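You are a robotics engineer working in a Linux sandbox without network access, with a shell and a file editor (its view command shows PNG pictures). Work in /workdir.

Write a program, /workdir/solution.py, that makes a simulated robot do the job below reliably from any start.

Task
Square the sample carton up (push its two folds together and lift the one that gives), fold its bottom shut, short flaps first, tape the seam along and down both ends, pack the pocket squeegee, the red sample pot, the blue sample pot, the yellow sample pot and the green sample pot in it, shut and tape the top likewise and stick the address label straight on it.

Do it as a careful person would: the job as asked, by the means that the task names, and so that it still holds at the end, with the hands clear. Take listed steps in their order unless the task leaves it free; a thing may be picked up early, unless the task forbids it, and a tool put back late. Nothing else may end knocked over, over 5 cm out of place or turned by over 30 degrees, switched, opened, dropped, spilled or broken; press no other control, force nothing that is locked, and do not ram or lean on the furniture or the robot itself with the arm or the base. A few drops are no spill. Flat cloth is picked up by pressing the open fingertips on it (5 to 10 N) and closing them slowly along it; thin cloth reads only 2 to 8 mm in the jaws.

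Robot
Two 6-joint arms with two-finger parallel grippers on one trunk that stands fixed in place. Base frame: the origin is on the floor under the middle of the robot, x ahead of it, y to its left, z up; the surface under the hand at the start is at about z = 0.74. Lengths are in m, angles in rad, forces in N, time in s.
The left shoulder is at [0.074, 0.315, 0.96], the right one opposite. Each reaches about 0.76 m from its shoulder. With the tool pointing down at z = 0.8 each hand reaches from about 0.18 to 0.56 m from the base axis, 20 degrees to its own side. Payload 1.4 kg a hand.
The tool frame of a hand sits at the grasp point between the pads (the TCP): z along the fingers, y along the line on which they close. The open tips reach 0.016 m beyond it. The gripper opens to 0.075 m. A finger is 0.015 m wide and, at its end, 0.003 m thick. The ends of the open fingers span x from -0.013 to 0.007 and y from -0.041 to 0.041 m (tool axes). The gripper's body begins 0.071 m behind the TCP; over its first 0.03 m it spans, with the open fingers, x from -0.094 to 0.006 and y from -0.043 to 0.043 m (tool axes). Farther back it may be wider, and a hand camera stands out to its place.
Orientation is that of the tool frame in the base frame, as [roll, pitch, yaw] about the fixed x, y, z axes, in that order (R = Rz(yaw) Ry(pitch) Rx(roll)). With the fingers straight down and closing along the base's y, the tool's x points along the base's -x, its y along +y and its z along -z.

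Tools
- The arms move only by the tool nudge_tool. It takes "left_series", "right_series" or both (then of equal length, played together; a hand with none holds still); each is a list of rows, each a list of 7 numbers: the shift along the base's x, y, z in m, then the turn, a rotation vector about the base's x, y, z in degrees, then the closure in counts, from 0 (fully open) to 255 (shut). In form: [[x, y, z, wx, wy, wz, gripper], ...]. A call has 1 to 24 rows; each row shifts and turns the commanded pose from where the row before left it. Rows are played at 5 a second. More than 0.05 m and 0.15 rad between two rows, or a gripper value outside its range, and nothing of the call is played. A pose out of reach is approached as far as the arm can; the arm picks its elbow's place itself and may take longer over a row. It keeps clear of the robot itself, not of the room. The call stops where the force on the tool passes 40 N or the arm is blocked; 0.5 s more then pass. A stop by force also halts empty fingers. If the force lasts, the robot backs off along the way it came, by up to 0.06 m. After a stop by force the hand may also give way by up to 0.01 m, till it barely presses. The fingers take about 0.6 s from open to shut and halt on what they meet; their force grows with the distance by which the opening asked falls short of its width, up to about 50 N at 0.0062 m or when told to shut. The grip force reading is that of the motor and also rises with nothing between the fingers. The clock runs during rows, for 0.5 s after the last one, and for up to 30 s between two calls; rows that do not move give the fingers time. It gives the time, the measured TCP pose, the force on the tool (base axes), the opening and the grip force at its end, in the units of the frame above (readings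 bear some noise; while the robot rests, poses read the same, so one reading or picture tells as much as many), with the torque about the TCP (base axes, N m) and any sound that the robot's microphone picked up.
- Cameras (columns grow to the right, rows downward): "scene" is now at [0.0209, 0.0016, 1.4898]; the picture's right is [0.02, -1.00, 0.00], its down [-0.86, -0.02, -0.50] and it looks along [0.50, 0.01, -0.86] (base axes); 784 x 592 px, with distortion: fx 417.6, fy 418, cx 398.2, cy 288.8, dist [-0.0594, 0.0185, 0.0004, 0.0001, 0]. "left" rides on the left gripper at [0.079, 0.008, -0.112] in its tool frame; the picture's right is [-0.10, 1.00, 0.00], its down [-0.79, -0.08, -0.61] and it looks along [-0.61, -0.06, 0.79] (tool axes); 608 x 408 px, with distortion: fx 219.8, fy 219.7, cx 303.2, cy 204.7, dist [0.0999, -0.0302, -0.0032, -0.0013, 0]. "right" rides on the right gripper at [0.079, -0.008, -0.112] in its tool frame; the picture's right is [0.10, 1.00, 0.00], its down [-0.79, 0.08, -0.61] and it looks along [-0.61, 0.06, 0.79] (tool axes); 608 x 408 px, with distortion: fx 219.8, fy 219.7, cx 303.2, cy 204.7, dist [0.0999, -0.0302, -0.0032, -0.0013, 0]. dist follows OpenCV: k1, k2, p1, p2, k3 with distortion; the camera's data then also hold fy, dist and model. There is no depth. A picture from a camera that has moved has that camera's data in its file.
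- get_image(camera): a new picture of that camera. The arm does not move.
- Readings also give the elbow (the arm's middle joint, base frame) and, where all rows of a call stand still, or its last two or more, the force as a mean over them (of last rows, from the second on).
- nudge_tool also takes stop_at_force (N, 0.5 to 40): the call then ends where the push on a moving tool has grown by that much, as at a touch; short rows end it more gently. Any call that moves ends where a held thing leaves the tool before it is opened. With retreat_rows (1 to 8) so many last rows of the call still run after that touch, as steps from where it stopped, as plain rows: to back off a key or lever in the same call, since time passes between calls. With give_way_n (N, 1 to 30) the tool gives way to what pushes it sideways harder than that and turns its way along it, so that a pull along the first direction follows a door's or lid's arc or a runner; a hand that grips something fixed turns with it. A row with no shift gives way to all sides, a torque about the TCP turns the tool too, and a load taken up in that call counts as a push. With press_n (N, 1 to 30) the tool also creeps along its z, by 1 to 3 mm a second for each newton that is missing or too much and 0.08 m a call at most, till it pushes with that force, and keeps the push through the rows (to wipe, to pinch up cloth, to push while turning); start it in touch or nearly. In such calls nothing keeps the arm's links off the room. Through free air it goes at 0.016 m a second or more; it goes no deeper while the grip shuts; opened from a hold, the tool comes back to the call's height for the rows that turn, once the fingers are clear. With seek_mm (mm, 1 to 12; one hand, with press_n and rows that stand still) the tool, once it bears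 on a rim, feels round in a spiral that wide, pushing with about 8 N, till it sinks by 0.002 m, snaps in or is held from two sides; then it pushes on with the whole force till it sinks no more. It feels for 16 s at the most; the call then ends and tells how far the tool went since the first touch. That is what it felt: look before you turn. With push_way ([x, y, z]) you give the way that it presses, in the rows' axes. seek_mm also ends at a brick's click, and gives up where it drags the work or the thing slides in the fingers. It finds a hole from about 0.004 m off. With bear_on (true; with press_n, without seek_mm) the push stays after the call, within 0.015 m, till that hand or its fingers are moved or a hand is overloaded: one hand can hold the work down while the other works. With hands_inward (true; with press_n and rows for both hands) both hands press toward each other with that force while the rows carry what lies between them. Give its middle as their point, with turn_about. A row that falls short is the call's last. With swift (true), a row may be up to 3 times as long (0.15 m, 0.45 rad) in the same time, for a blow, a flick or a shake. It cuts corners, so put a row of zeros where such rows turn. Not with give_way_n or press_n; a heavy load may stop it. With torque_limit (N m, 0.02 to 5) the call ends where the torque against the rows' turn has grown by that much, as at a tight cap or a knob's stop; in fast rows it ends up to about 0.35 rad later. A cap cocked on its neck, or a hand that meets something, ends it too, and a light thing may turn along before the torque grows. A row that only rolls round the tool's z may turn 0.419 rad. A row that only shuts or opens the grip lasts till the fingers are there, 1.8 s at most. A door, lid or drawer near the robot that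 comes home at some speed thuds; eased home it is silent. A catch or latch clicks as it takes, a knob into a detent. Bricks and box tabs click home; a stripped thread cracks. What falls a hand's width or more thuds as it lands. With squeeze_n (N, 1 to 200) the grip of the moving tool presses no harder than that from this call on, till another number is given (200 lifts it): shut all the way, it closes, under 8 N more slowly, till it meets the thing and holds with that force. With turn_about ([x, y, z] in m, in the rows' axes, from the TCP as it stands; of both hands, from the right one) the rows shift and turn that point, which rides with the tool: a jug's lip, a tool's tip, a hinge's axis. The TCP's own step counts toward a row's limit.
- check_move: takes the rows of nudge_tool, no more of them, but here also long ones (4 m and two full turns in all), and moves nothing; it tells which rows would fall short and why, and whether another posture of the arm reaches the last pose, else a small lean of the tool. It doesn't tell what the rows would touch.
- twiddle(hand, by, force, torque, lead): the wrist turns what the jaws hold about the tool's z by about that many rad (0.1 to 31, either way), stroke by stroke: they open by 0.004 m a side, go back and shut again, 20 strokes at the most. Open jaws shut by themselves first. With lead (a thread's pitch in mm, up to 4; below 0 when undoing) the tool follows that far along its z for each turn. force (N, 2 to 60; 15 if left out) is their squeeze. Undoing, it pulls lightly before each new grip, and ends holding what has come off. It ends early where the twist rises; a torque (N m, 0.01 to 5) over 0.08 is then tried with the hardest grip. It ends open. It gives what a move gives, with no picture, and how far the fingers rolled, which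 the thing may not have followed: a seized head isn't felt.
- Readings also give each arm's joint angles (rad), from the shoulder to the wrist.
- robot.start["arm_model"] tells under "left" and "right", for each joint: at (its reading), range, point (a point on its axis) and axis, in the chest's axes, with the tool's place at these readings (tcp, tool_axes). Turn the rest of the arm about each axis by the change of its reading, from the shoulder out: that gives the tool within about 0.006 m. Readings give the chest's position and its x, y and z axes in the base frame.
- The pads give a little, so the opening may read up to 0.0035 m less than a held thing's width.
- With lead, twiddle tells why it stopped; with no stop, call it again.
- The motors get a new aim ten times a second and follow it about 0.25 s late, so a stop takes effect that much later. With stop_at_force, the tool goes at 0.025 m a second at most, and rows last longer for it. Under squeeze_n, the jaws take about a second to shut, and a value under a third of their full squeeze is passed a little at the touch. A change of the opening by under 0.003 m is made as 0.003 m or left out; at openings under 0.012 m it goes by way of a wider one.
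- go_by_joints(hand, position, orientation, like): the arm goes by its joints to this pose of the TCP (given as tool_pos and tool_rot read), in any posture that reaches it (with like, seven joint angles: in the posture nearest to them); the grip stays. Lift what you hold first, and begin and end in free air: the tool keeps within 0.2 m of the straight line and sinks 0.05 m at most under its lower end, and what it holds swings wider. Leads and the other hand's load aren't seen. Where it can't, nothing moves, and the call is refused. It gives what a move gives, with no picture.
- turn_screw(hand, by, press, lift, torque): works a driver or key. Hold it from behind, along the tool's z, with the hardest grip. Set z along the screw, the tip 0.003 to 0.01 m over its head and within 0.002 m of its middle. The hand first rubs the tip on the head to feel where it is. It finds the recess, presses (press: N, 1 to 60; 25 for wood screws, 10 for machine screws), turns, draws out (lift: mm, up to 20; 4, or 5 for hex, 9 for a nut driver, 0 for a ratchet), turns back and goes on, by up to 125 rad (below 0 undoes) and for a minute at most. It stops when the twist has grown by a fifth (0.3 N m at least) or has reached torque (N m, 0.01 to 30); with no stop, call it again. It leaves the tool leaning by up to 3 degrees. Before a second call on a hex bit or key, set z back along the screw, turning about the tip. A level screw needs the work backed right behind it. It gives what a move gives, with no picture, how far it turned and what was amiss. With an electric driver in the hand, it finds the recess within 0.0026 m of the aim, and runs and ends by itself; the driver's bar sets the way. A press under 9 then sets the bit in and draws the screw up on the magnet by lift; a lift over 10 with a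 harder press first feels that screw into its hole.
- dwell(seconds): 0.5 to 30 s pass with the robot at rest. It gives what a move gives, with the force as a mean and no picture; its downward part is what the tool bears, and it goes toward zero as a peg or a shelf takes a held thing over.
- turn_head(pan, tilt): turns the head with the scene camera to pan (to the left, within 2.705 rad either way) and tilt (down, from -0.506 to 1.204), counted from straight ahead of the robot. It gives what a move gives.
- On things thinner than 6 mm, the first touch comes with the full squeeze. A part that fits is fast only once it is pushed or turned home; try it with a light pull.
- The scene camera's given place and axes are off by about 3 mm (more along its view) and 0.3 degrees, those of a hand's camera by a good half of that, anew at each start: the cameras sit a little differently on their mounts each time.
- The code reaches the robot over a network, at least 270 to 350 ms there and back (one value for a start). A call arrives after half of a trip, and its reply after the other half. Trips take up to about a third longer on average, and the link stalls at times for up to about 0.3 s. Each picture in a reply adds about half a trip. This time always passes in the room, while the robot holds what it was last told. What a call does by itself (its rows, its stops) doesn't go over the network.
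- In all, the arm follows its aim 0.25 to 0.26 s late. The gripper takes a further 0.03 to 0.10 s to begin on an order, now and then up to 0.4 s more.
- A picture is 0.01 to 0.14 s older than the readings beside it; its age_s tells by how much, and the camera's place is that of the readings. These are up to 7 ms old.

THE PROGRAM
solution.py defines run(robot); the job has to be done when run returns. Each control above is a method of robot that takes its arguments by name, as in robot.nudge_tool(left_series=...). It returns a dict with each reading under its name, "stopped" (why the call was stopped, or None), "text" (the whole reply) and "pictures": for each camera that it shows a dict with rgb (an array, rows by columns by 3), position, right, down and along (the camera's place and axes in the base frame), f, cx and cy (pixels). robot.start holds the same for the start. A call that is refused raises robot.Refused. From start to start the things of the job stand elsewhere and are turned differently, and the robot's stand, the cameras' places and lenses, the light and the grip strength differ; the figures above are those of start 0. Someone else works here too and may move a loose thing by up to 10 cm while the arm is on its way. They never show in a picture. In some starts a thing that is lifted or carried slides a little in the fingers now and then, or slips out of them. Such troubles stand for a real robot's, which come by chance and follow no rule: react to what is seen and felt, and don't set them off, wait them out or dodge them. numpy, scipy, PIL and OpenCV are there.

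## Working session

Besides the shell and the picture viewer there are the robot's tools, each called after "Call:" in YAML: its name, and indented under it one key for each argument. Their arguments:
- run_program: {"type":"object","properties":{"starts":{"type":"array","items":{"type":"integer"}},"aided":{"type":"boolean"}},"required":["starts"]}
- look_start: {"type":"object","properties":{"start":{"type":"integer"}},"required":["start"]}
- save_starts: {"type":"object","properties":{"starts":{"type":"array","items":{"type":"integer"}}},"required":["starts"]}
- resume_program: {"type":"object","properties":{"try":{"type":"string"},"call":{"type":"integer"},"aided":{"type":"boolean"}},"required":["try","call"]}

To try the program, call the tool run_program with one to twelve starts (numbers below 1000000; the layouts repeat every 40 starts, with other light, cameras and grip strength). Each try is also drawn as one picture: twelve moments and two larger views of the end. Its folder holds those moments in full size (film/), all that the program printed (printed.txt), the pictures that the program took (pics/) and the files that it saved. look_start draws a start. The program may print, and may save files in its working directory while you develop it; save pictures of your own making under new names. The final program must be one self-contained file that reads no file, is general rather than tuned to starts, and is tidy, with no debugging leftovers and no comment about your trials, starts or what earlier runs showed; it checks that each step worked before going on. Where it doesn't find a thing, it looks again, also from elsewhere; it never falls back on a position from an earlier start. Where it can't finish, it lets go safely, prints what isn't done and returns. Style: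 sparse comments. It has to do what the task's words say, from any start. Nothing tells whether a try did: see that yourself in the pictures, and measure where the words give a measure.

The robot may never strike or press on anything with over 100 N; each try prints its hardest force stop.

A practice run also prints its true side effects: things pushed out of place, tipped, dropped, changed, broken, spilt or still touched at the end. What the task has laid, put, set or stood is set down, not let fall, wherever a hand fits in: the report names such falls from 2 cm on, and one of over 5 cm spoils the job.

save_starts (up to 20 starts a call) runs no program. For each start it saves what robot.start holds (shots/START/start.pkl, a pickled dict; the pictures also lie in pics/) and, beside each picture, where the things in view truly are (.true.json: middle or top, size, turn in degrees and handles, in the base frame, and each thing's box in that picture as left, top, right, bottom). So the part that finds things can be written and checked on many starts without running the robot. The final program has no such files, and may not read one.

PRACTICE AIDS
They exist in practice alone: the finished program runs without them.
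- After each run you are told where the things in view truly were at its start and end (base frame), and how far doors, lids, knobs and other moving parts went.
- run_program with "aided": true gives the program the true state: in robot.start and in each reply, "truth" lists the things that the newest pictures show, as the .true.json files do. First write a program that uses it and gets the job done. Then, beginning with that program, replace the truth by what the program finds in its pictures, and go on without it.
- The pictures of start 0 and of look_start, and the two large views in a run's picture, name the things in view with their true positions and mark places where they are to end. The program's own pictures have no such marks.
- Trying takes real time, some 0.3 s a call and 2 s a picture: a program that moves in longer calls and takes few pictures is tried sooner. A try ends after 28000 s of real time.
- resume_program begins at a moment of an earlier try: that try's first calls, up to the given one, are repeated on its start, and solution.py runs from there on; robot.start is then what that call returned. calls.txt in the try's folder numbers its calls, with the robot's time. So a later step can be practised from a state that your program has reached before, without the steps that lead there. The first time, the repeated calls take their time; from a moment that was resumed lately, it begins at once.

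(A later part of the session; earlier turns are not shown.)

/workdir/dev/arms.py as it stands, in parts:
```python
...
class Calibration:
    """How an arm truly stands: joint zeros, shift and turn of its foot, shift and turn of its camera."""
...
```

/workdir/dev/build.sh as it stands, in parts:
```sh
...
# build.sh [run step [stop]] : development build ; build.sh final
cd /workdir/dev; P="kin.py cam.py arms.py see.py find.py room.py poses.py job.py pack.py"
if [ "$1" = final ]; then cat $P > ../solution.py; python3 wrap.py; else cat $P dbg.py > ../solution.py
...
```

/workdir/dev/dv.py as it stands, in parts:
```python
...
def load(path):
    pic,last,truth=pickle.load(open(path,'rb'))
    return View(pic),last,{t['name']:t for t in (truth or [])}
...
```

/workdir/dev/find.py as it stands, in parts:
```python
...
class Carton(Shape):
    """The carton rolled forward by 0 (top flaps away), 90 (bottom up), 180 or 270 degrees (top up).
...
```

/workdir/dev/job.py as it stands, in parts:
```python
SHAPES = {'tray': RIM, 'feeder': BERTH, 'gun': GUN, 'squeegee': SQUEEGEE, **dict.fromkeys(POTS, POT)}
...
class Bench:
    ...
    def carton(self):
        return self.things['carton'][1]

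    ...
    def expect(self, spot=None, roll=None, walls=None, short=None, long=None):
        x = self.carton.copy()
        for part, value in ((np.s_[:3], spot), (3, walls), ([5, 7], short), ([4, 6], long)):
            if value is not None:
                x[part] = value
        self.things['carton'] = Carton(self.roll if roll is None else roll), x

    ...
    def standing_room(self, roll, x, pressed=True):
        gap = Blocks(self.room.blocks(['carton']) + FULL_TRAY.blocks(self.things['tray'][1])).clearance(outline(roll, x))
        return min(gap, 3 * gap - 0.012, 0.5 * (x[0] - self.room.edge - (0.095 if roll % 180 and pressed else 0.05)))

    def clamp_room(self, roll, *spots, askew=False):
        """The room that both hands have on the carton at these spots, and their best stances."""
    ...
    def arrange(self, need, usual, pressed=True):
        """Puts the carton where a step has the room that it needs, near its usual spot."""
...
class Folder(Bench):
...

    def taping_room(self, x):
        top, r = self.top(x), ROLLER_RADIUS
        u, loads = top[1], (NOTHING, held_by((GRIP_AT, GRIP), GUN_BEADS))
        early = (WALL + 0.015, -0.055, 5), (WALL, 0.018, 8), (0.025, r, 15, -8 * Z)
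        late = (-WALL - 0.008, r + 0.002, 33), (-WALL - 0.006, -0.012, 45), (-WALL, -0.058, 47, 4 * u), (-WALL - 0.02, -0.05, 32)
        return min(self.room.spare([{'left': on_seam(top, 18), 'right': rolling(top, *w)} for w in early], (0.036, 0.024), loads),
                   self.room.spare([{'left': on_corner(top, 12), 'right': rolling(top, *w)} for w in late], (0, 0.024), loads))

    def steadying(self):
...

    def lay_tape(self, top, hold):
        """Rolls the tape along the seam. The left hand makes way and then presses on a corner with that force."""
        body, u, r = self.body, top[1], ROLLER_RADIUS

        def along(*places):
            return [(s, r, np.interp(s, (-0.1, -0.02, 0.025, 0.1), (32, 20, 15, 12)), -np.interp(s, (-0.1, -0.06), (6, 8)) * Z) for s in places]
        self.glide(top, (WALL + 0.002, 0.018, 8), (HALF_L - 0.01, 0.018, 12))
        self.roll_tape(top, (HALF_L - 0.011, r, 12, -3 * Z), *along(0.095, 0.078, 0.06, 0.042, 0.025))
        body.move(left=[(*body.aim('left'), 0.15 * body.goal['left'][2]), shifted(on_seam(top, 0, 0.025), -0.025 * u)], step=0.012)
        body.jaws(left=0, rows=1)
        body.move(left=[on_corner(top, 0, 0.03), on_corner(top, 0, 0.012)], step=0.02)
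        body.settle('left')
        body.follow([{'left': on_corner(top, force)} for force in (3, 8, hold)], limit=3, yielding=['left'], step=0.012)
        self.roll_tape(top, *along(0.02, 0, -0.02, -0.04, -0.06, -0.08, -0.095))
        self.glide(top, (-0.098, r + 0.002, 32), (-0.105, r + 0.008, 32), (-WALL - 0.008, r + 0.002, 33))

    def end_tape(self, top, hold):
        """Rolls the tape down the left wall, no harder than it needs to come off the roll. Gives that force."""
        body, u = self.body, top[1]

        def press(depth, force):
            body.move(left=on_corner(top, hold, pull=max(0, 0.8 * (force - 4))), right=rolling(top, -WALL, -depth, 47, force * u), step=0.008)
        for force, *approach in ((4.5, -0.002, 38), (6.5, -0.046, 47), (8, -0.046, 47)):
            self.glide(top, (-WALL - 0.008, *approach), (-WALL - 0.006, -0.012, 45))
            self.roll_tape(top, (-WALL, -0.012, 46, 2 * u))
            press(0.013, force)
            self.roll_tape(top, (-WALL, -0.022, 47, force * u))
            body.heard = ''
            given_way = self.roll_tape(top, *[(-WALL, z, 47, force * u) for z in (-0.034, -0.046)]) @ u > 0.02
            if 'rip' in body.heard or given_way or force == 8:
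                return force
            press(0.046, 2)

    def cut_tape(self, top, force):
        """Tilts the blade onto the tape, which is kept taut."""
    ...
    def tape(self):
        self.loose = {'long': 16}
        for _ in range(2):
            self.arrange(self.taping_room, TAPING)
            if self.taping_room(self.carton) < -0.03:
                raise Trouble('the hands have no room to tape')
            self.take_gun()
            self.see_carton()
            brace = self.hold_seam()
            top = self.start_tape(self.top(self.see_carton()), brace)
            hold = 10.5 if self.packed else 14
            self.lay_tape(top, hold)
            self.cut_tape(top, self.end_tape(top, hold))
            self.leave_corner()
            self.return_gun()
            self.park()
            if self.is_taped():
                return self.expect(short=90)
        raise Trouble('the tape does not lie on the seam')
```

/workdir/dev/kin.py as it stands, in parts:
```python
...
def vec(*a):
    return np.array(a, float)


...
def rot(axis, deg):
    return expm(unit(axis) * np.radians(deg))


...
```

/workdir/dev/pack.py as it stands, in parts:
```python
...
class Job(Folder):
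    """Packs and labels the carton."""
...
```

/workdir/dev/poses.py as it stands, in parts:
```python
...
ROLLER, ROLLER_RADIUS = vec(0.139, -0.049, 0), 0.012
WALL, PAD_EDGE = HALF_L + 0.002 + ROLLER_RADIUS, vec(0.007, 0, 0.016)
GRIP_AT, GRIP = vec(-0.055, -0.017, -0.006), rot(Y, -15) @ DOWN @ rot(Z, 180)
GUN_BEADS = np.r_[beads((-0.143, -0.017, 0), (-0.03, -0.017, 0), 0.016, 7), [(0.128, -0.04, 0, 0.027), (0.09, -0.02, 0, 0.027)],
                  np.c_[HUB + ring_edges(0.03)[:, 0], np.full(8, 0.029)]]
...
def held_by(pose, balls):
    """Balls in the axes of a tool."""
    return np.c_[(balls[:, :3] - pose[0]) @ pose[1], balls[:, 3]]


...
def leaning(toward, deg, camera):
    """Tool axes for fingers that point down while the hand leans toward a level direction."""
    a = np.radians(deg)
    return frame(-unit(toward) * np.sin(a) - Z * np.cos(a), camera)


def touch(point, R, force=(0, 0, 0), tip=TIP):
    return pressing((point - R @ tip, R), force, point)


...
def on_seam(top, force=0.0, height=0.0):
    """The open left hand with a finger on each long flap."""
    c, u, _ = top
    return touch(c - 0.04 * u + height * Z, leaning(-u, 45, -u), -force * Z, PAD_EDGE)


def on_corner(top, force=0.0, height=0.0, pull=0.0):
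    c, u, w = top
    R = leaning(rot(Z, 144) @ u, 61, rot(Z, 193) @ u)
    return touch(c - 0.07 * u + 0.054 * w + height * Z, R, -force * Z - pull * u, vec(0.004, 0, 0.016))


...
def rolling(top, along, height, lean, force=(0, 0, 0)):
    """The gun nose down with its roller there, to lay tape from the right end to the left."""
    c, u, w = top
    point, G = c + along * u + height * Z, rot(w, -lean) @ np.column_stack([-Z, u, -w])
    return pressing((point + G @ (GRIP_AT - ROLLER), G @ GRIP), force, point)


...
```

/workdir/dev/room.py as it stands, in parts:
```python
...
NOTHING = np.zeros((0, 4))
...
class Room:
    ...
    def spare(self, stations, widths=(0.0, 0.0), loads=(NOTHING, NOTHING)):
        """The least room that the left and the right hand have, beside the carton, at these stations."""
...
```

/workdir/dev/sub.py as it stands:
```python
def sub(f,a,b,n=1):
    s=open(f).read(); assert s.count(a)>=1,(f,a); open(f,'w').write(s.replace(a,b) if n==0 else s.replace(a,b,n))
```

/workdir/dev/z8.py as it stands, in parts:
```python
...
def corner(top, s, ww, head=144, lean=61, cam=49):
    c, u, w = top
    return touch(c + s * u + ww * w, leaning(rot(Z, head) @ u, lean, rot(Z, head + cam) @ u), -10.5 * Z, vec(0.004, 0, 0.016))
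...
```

View /workdir/pics/z4.png

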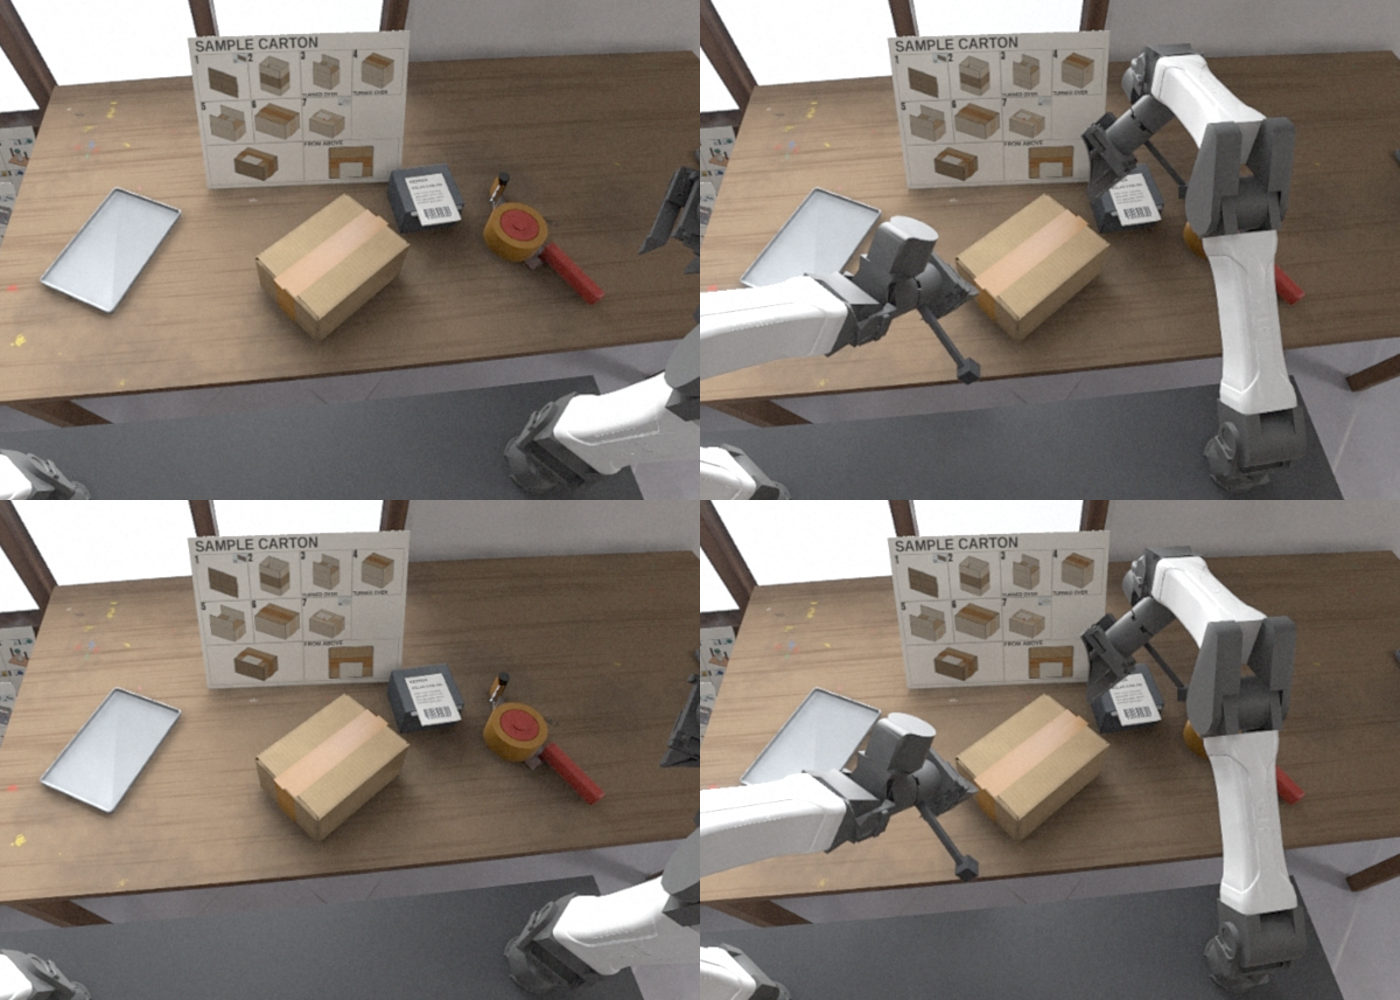

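```bash
cd /workdir/dev; python3 - <<'E'
from sub import sub
sub('poses.py', '''def on_corner(top, force=0.0, height=0.0, pull=0.0):
    c, u, w = top
    R = leaning(rot(Z, 144) @ u, 61, rot(Z, 193) @ u)
    return touch(c - 0.07 * u + 0.054 * w + height * Z, R, -force * Z - pull * u, vec(0.004, 0, 0.016))
''', '''def on_corner(top, outer, force=0.0, height=0.0, pull=0.0):
    """The closed left hand on the far left corner. Its outer place holds less well, but leaves the other arm more room."""
    (c, u, w), (along, across, lean) = top, (0.085, 0.06, 65) if outer else (0.07, 0.054, 61)
    R = leaning(rot(Z, 144) @ u, lean, rot(Z, 193) @ u)
    return touch(c - along * u + across * w + height * Z, R, -force * Z - pull * u, vec(0.004, 0, 0.016))
''')
sub('job.py', '''    def taping_room(self, x):
        top, r = self.top(x), ROLLER_RADIUS
        u, loads = top[1], (NOTHING, held_by((GRIP_AT, GRIP), GUN_BEADS))
        early = (WALL + 0.015, -0.055, 5), (WALL, 0.018, 8), (0.025, r, 15, -8 * Z)
        late = (-WALL - 0.008, r + 0.002, 33), (-WALL - 0.006, -0.012, 45), (-WALL, -0.058, 47, 4 * u), (-WALL - 0.02, -0.05, 32)
        return min(self.room.spare([{'left': on_seam(top, 18), 'right': rolling(top, *w)} for w in early], (0.036, 0.024), loads),
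                   self.room.spare([{'left': on_corner(top, 12), 'right': rolling(top, *w)} for w in late], (0, 0.024), loads))
''', '''    def gun_room(self, top, way, left, opening):
        return self.room.spare([{'left': left, 'right': rolling(top, *w)} for w in way], (opening, 0.024), (NOTHING, held_by((GRIP_AT, GRIP), GUN_BEADS)))

    def ending_room(self, top):
        """The room at the tape's far end, and whether the left hand needs its outer place for it."""
        way = ((-WALL - 0.008, 0.014, 33), (-WALL - 0.008, -0.002, 38), (-WALL - 0.006, -0.012, 45),
               (-WALL, -0.058, 47, 4 * top[1]), (-WALL - 0.02, -0.05, 32))

        def room(outer):
            return self.gun_room(top, way, on_corner(top, outer, 12), 0)
        inner = room(False), False
        return inner if inner[0] > 0.001 else max(inner, (min(0.001, room(True) - 0.0005), True))

    def taping_room(self, x):
        top, way = self.top(x), ((WALL + 0.015, -0.055, 5), (WALL, 0.018, 8), (0.025, ROLLER_RADIUS, 15, -8 * Z))
        return min(self.gun_room(top, way, on_seam(top, 18), 0.036), self.ending_room(top)[0])
''')
sub('job.py', '''    def lay_tape(self, top, hold):''', '''    def lay_tape(self, top, outer, hold):''')
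sub('job.py', "[on_corner(top, 0, 0.03), on_corner(top, 0, 0.012)]", "[on_corner(top, outer, 0, height) for height in (0.03, 0.012)]")
sub('job.py', "on_corner(top, force)} for force in (3, 8, hold)", "on_corner(top, outer, force)} for force in (3, 8, hold)")
sub('job.py', "def end_tape(self, top, hold):", "def end_tape(self, top, outer, hold):")
sub('job.py', "on_corner(top, hold, pull=", "on_corner(top, outer, hold, pull=")
sub('job.py', '''            hold = 10.5 if self.packed else 14
            self.lay_tape(top, hold)
            self.cut_tape(top, self.end_tape(top, hold))
''', '''            outer, hold = self.ending_room(top)[1], 10.5 if self.packed else 14
            self.lay_tape(top, outer, hold)
            self.cut_tape(top, self.end_tape(top, outer, hold))
''')
sub('job.py', "The room at the tape's far end,", "The room for the gun at the left wall,")
E
cat kin.py cam.py arms.py see.py find.py room.py poses.py job.py pack.py > new.py
cat > z9.py <<'E'
import sys, glob, pickle, os, numpy as np
import final_112 as A, new as B
from multiprocessing import Pool
class Fake:
    Refused = RuntimeError
    start = pickle.load(open(sorted(glob.glob('/workdir/shots/*/start.pkl'))[0], 'rb'))
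def state(M, f):
    job = M.Job(Fake()); b = job.body
    d, cal, _, _, more, things, room = pickle.load(open(f, 'rb')); room.setdefault('poster', [f for f in room.get('fixed', []) if f[0][0] > .3])
    b.__dict__.update(d); job.__dict__.update(more); job.room.__dict__.update(room)
    b.cal = {h: M.Calibration(h, x) for h, x in cal.items()}
    job.things.update({k: (M.SHAPES[k] if r is None else M.Carton(r), x) for k, (r, x) in things.items()})
    b.pose = b.aim; job.n = 0
    def carry(spot): job.expect(spot); job.n += 1
    job.carry = carry; job.swivel = lambda: None; job.arrange(job.taping_room, M.TAPING); return job
def one(f):
    a, b = state(A, f), state(B, f); top = b.top(b.carton)
    same = abs(a.carton - b.carton).max() < 1e-6 and not b.ending_room(top)[1]
    name = '%s %s' % (int(f.split('start')[1].split('/')[0]) % 40, 'T' if '15.pkl' in f else 'B')
    if same: return True, '%s:%.0f' % (name, 1000 * b.taping_room(b.carton))
    return False, '%s old %s need %.0f (new measure %.0f) n%d | new %s need %.0f stand %.0f clamp %.0f n%d outer %s' % (name, a.carton[:3].round(3), 1000 * a.taping_room(a.carton), 1000 * b.taping_room(a.carton), a.n, b.carton[:3].round(3), 1000 * b.taping_room(b.carton), 1000 * b.standing_room(b.roll, b.carton), 1000 * b.clamp_room(b.roll, b.carton)[0], b.n, b.ending_room(top)[1])
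fs = {}
for f in sorted(glob.glob('/workdir/runs/*/state_15.pkl') + glob.glob('/workdir/runs/*/state_5.pkl'), reverse=True):
    fs.setdefault((int(f.split('start')[1].split('/')[0]) % 40, f[-6:]), f)
np.set_printoptions(suppress=True)
with Pool(2) as p: res = p.map(one, [fs[k] for k in sorted(fs)], 1)
print(' '.join(t for s, t in res if s)); print('\n'.join(t for s, t in res if not s))
E
time OMP_NUM_THREADS=1 python3 z9.py
```

```text
0 T:19 0 B:11 1 T:1 1 B:20 2 T:10 2 B:20 3 T:15 3 B:10 4 T:16 4 B:14 5 T:4 5 B:17 7 T:12 7 B:20 8 T:22 8 B:19 9 B:19 10 T:10 10 B:14 11 T:10 11 B:20 12 T:10 12 B:14 13 T:18 13 B:17 14 B:13 15 T:11 15 B:14 16 B:17 17 T:13 17 B:13 18 T:16 18 B:20 19 T:20 19 B:17 20 B:20 21 B:20 22 B:20 23 T:18 23 B:16 24 T:12 24 B:17 25 T:13 25 B:14 26 T:7 26 B:18 27 T:5 27 B:11 28 T:18 28 B:17 29 B:15 30 B:14 31 B:18 33 B:12 34 T:14 34 B:12 35 T:12 35 B:18 36 B:14 37 T:12 37 B:14 38 T:7 38 B:14 39 T:14 39 B:-59
9 T old [  0.427  -0.101 -55.621] need 15 (new measure 5) n0 | new [  0.43  -0.1  -53.  ] need 19 stand 27 clamp 14 n1 outer False
14 T old [  0.436  -0.101 -55.33 ] need 14 (new measure 1) n0 | new [  0.43  -0.1  -53.  ] need 19 stand 26 clamp 15 n1 outer False
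16 T old [  0.392  -0.135 -60.956] need 13 (new measure 3) n1 | new [  0.43   -0.056 -51.543] need 6 stand 29 clamp 6 n1 outer False
20 T old [  0.429  -0.101 -55.505] need 15 (new measure 5) n0 | new [  0.43  -0.1  -53.  ] need 19 stand 27 clamp 15 n1 outer False
21 T old [  0.437  -0.098 -54.551] need 16 (new measure 7) n0 | new [  0.43  -0.1  -53.  ] need 19 stand 49 clamp 15 n1 outer False
29 T old [  0.43   -0.101 -55.633] need 15 (new measure 3) n0 | new [  0.43  -0.1  -53.  ] need 19 stand 15 clamp 15 n1 outer False
30 T old [  0.419  -0.095 -55.276] need 14 (new measure 10) n1 | new [  0.42  -0.09 -54.59] need 12 stand 56 clamp 11 n1 outer False
31 T old [  0.415  -0.094 -55.146] need 11 (new measure 11) n1 | new [  0.464  -0.007 -43.83 ] need 12 stand 40 clamp 12 n1 outer False
32 T old [  0.358  -0.146 -65.122] need -1 (new measure -2) n1 | new [  0.359  -0.146 -65.529] need -2 stand -1 clamp 1 n1 outer True
32 B old [  0.366  -0.195 -62.876] need 9 (new measure 9) n1 | new [  0.363  -0.197 -63.475] need 7 stand 11 clamp 18 n1 outer False
33 T old [  0.418  -0.066 -54.028] need 2 (new measure 2) n1 | new [  0.42   -0.066 -54.446] need 1 stand 13 clamp 2 n1 outer True
36 T old [  0.431  -0.086 -54.263] need 14 (new measure 6) n0 | new [  0.43  -0.08 -53.  ] need 13 stand 37 clamp 15 n1 outer False
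real	1m13.507s
user	2m19.645s
sys	0m0.736s
```

```bash
cd /workdir; cmp solution.py dev/final_112.py && echo same; wc solution.py; ls -t runs | head -15; ls -lt dev | head -20; cat dev/build.sh
```

```text
same
  2806  17158 136814 solution.py
113_start152
113_start147
112_start152
112_start144
112_start151
112_start149
112_start147
112_start146
112_start150
112_start145
112_start148
112_start143
111_start119
110_start157
110_start135
total 1736
-rw-r--r-- 1 agent agent   1967 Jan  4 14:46 z9.py
-rw-r--r-- 1 agent agent 136313 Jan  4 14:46 new.py
-rw-r--r-- 1 agent agent  47541 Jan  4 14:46 job.py
-rw-r--r-- 1 agent agent  10950 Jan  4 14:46 poses.py
-rw-r--r-- 1 agent agent   2684 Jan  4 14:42 z8.py
-rw-r--r-- 1 agent agent 144932 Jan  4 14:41 dbg_113.py
-rw-r--r-- 1 agent agent   1088 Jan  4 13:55 inside.py
-rw-r--r-- 1 agent agent   1006 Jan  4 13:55 rend.py
-rw-r--r-- 1 agent agent 136814 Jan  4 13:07 final_112.py
-rw-r--r-- 1 agent agent    279 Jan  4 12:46 x7.py
-rw-r--r-- 1 agent agent   1781 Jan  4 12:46 z7.py
-rw-r--r-- 1 agent agent    298 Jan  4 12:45 z6.py
-rw-r--r-- 1 agent agent   2290 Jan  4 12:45 z5.py
-rw-r--r-- 1 agent agent  21790 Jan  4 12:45 find.py
-rw-r--r-- 1 agent agent  20160 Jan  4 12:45 pack.py
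-rw-r--r-- 1 agent agent   9756 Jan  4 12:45 room.py
-rw-r--r-- 1 agent agent    560 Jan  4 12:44 z4.py
-rw-r--r-- 1 agent agent   2387 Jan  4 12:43 z3.py
-rw-r--r-- 1 agent agent   1889 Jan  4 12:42 z2.py
#!/bin/bash
# build.sh [run step [stop]] : development build ; build.sh final
cd /workdir/dev; P="kin.py cam.py arms.py see.py find.py room.py poses.py job.py pack.py"
if [ "$1" = final ]; then cat $P > ../solution.py; python3 wrap.py; else cat $P dbg.py > ../solution.py
[ -n "$2" ] && [ "$1" != - ] && { R=$(basename $(ls -d ../runs/$1* | head -1)); echo "RESUME = '$R', $2" >> ../solution.py; grep -h "^== $2 \|^== end" ../runs/$R/log.txt; }
[ -n "$3" ] && echo "STOP = $3" >> ../solution.py; [ -n "$4" ] && cat $4 >> ../solution.py; fi; python3 -m py_compile ../solution.py
```

```bash
cd /workdir/dev; ./build.sh final; python3 lint.py; cp ../solution.py cand_114.py; cp final_112.py ../solution.py; diff final_112.py cand_114.py; cat z9.py
```

```text
DEEP                     lambda a, moment, push: {'left': holding_far_flap(rim, 88, np.interp(a, (40, 85), (1.0, 0.6)), push),
                                                                 'right': on_near_flap(rim, a, moment)})
unused run
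2818 Counter({120: 70, 130: 4})
['# The left hand leaves first: its fingertip may have dug into the card.', "# The hand's pitch in taking each thing, and its stations along the carton's floor: along, across, turn, roll, pitch.", '# The hand just fits between the flaps. The red pot sweeps the squeegee to the left end.']
["            print(f'Stopped, as {trouble}. Not done:', '; '.join(text for text, _ in steps[i:]))"]
1424,1427c1424,1428
< def on_corner(top, force=0.0, height=0.0, pull=0.0):
<     c, u, w = top
<     R = leaning(rot(Z, 144) @ u, 61, rot(Z, 193) @ u)
<     return touch(c - 0.07 * u + 0.054 * w + height * Z, R, -force * Z - pull * u, vec(0.004, 0, 0.016))
---
> def on_corner(top, outer, force=0.0, height=0.0, pull=0.0):
>     """The closed left hand on the far left corner. Its outer place holds less well, but leaves the other arm more room."""
>     (c, u, w), (along, across, lean) = top, (0.085, 0.06, 65) if outer else (0.07, 0.054, 61)
>     R = leaning(rot(Z, 144) @ u, lean, rot(Z, 193) @ u)
>     return touch(c - along * u + across * w + height * Z, R, -force * Z - pull * u, vec(0.004, 0, 0.016))
2048a2050,2063
>     def gun_room(self, top, way, left, opening):
>         return self.room.spare([{'left': left, 'right': rolling(top, *w)} for w in way],
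>                                (opening, 0.024), (NOTHING, held_by((GRIP_AT, GRIP), GUN_BEADS)))
> 
>     def ending_room(self, top):
>         """The room for the gun at the left wall, and whether the left hand needs its outer place for it."""
>         way = ((-WALL - 0.008, 0.014, 33), (-WALL - 0.008, -0.002, 38), (-WALL - 0.006, -0.012, 45),
>                (-WALL, -0.058, 47, 4 * top[1]), (-WALL - 0.02, -0.05, 32))
> 
>         def room(outer):
>             return self.gun_room(top, way, on_corner(top, outer, 12), 0)
>         inner = room(False), False
>         return inner if inner[0] > 0.001 else max(inner, (min(0.001, room(True) - 0.0005), True))
> 
2050,2055c2065,2066
<         top, r = self.top(x), ROLLER_RADIUS
<         u, loads = top[1], (NOTHING, held_by((GRIP_AT, GRIP), GUN_BEADS))
<         early = (WALL + 0.015, -0.055, 5), (WALL, 0.018, 8), (0.025, r, 15, -8 * Z)
<         late = (-WALL - 0.008, r + 0.002, 33), (-WALL - 0.006, -0.012, 45), (-WALL, -0.058, 47, 4 * u), (-WALL - 0.02, -0.05, 32)
<         return min(self.room.spare([{'left': on_seam(top, 18), 'right': rolling(top, *w)} for w in early], (0.036, 0.024), loads),
<                    self.room.spare([{'left': on_corner(top, 12), 'right': rolling(top, *w)} for w in late], (0, 0.024), loads))
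---
>         top, way = self.top(x), ((WALL + 0.015, -0.055, 5), (WALL, 0.018, 8), (0.025, ROLLER_RADIUS, 15, -8 * Z))
>         return min(self.gun_room(top, way, on_seam(top, 18), 0.036), self.ending_room(top)[0])
2306c2317
<     def lay_tape(self, top, hold):
---
>     def lay_tape(self, top, outer, hold):
2318c2329
<         body.move(left=[on_corner(top, 0, 0.03), on_corner(top, 0, 0.012)], step=0.02)
---
>         body.move(left=[on_corner(top, outer, 0, height) for height in (0.03, 0.012)], step=0.02)
2320c2331
<         body.follow([{'left': on_corner(top, force)} for force in (3, 8, hold)], limit=3, yielding=['left'], step=0.012)
---
>         body.follow([{'left': on_corner(top, outer, force)} for force in (3, 8, hold)], limit=3, yielding=['left'], step=0.012)
2324c2335
<     def end_tape(self, top, hold):
---
>     def end_tape(self, top, outer, hold):
2329c2340
<             body.move(left=on_corner(top, hold, pull=max(0, 0.8 * (force - 4))),
---
>             body.move(left=on_corner(top, outer, hold, pull=max(0, 0.8 * (force - 4))),
2390,2392c2401,2403
<             hold = 10.5 if self.packed else 14
<             self.lay_tape(top, hold)
<             self.cut_tape(top, self.end_tape(top, hold))
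---
>             outer, hold = self.ending_room(top)[1], 10.5 if self.packed else 14
>             self.lay_tape(top, outer, hold)
>             self.cut_tape(top, self.end_tape(top, outer, hold))
import sys, glob, pickle, os, numpy as np
import final_112 as A, new as B
from multiprocessing import Pool
class Fake:
    Refused = RuntimeError
    start = pickle.load(open(sorted(glob.glob('/workdir/shots/*/start.pkl'))[0], 'rb'))
def state(M, f):
    job = M.Job(Fake()); b = job.body
    d, cal, _, _, more, things, room = pickle.load(open(f, 'rb')); room.setdefault('poster', [f for f in room.get('fixed', []) if f[0][0] > .3])
    b.__dict__.update(d); job.__dict__.update(more); job.room.__dict__.update(room)
    b.cal = {h: M.Calibration(h, x) for h, x in cal.items()}
    job.things.update({k: (M.SHAPES[k] if r is None else M.Carton(r), x) for k, (r, x) in things.items()})
    b.pose = b.aim; job.n = 0
    def carry(spot): job.expect(spot); job.n += 1
    job.carry = carry; job.swivel = lambda: None; job.arrange(job.taping_room, M.TAPING); return job
def one(f):
    a, b = state(A, f), state(B, f); top = b.top(b.carton)
    same = abs(a.carton - b.carton).max() < 1e-6 and not b.ending_room(top)[1]
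    name = '%s %s' % (int(f.split('start')[1].split('/')[0]) % 40, 'T' if '15.pkl' in f else 'B')
    if same: return True, '%s:%.0f' % (name, 1000 * b.taping_room(b.carton))
    return False, '%s old %s need %.0f (new measure %.0f) n%d | new %s need %.0f stand %.0f clamp %.0f n%d outer %s' % (name, a.carton[:3].round(3), 1000 * a.taping_room(a.carton), 1000 * b.taping_room(a.carton), a.n, b.carton[:3].round(3), 1000 * b.taping_room(b.carton), 1000 * b.standing_room(b.roll, b.carton), 1000 * b.clamp_room(b.roll, b.carton)[0], b.n, b.ending_room(top)[1])
fs = {}
for f in sorted(glob.glob('/workdir/runs/*/state_15.pkl') + glob.glob('/workdir/runs/*/state_5.pkl'), reverse=True):
    fs.setdefault((int(f.split('start')[1].split('/')[0]) % 40, f[-6:]), f)
np.set_printoptions(suppress=True)
with Pool(2) as p: res = p.map(one, [fs[k] for k in sorted(fs)], 1)
print(' '.join(t for s, t in res if s)); print('\n'.join(t for s, t in res if not s))
```

```bash
cd /workdir; for r in 100 101 102 103 104 105 106 107 108 109 110 111 112 113; do n=$(ls -d runs/${r}_* 2>/dev/null | wc -l); echo "$r n=$n $(stat -c %y runs/${r}_*/calls.txt 2>/dev/null | cut -c12-19 | sort | sed -n '1p;$p' | tr '\n' ' ')"; done; ls -l --time-style=full-iso dev/final_1*.py dev/dbg_1*.py | cut -c30-; ls runs/113_start152 | head -40
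```

```text
100 n=1 00:00:00 00:00:00 
101 n=1 00:00:00 00:00:00 
102 n=1 00:00:00 00:00:00 
103 n=1 00:00:00 00:00:00 
104 n=1 00:00:00 00:00:00 
105 n=1 00:00:00 00:00:00 
106 n=10 00:00:00 00:00:00 
107 n=1 00:00:00 00:00:00 
108 n=1 00:00:00 00:00:00 
109 n=1 00:00:00 00:00:00 
110 n=12 00:00:00 00:00:00 
111 n=1 00:00:00 00:00:00 
112 n=10 00:00:00 00:00:00 
113 n=2 00:00:00 00:00:00 
32 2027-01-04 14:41:47.759711691 +0000 dev/dbg_113.py
95 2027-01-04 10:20:12.770442816 +0000 dev/final_106.py
14 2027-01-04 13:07:33.884592919 +0000 dev/final_112.py
calls.txt
film
film.png
log.txt
pics
printed.txt
solution.py
state_0.pkl
state_1.pkl
state_10.pkl
state_11.pkl
state_12.pkl
state_13.pkl
state_14.pkl
state_15.pkl
state_2.pkl
state_3.pkl
state_4.pkl
state_5.pkl
state_6.pkl
state_7.pkl
state_8.pkl
state_9.pkl
trace.txt
v
```

```bash
cd /workdir; cp dev/cand_114.py dev/final_114.py; cp dev/final_114.py solution.py; python3 -m py_compile solution.py && grep -n "on_corner(\|lay_tape(\|end_tape(" solution.py
```

```text
1424:def on_corner(top, outer, force=0.0, height=0.0, pull=0.0):
2060:            return self.gun_room(top, way, on_corner(top, outer, 12), 0)
2317:    def lay_tape(self, top, outer, hold):
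2329:        body.move(left=[on_corner(top, outer, 0, height) for height in (0.03, 0.012)], step=0.02)
2331:        body.follow([{'left': on_corner(top, outer, force)} for force in (3, 8, hold)], limit=3, yielding=['left'], step=0.012)
2335:    def end_tape(self, top, outer, hold):
2340:            body.move(left=on_corner(top, outer, hold, pull=max(0, 0.8 * (force - 4))),
2402:            self.lay_tape(top, outer, hold)
2403:            self.cut_tape(top, self.end_tape(top, outer, hold))
```

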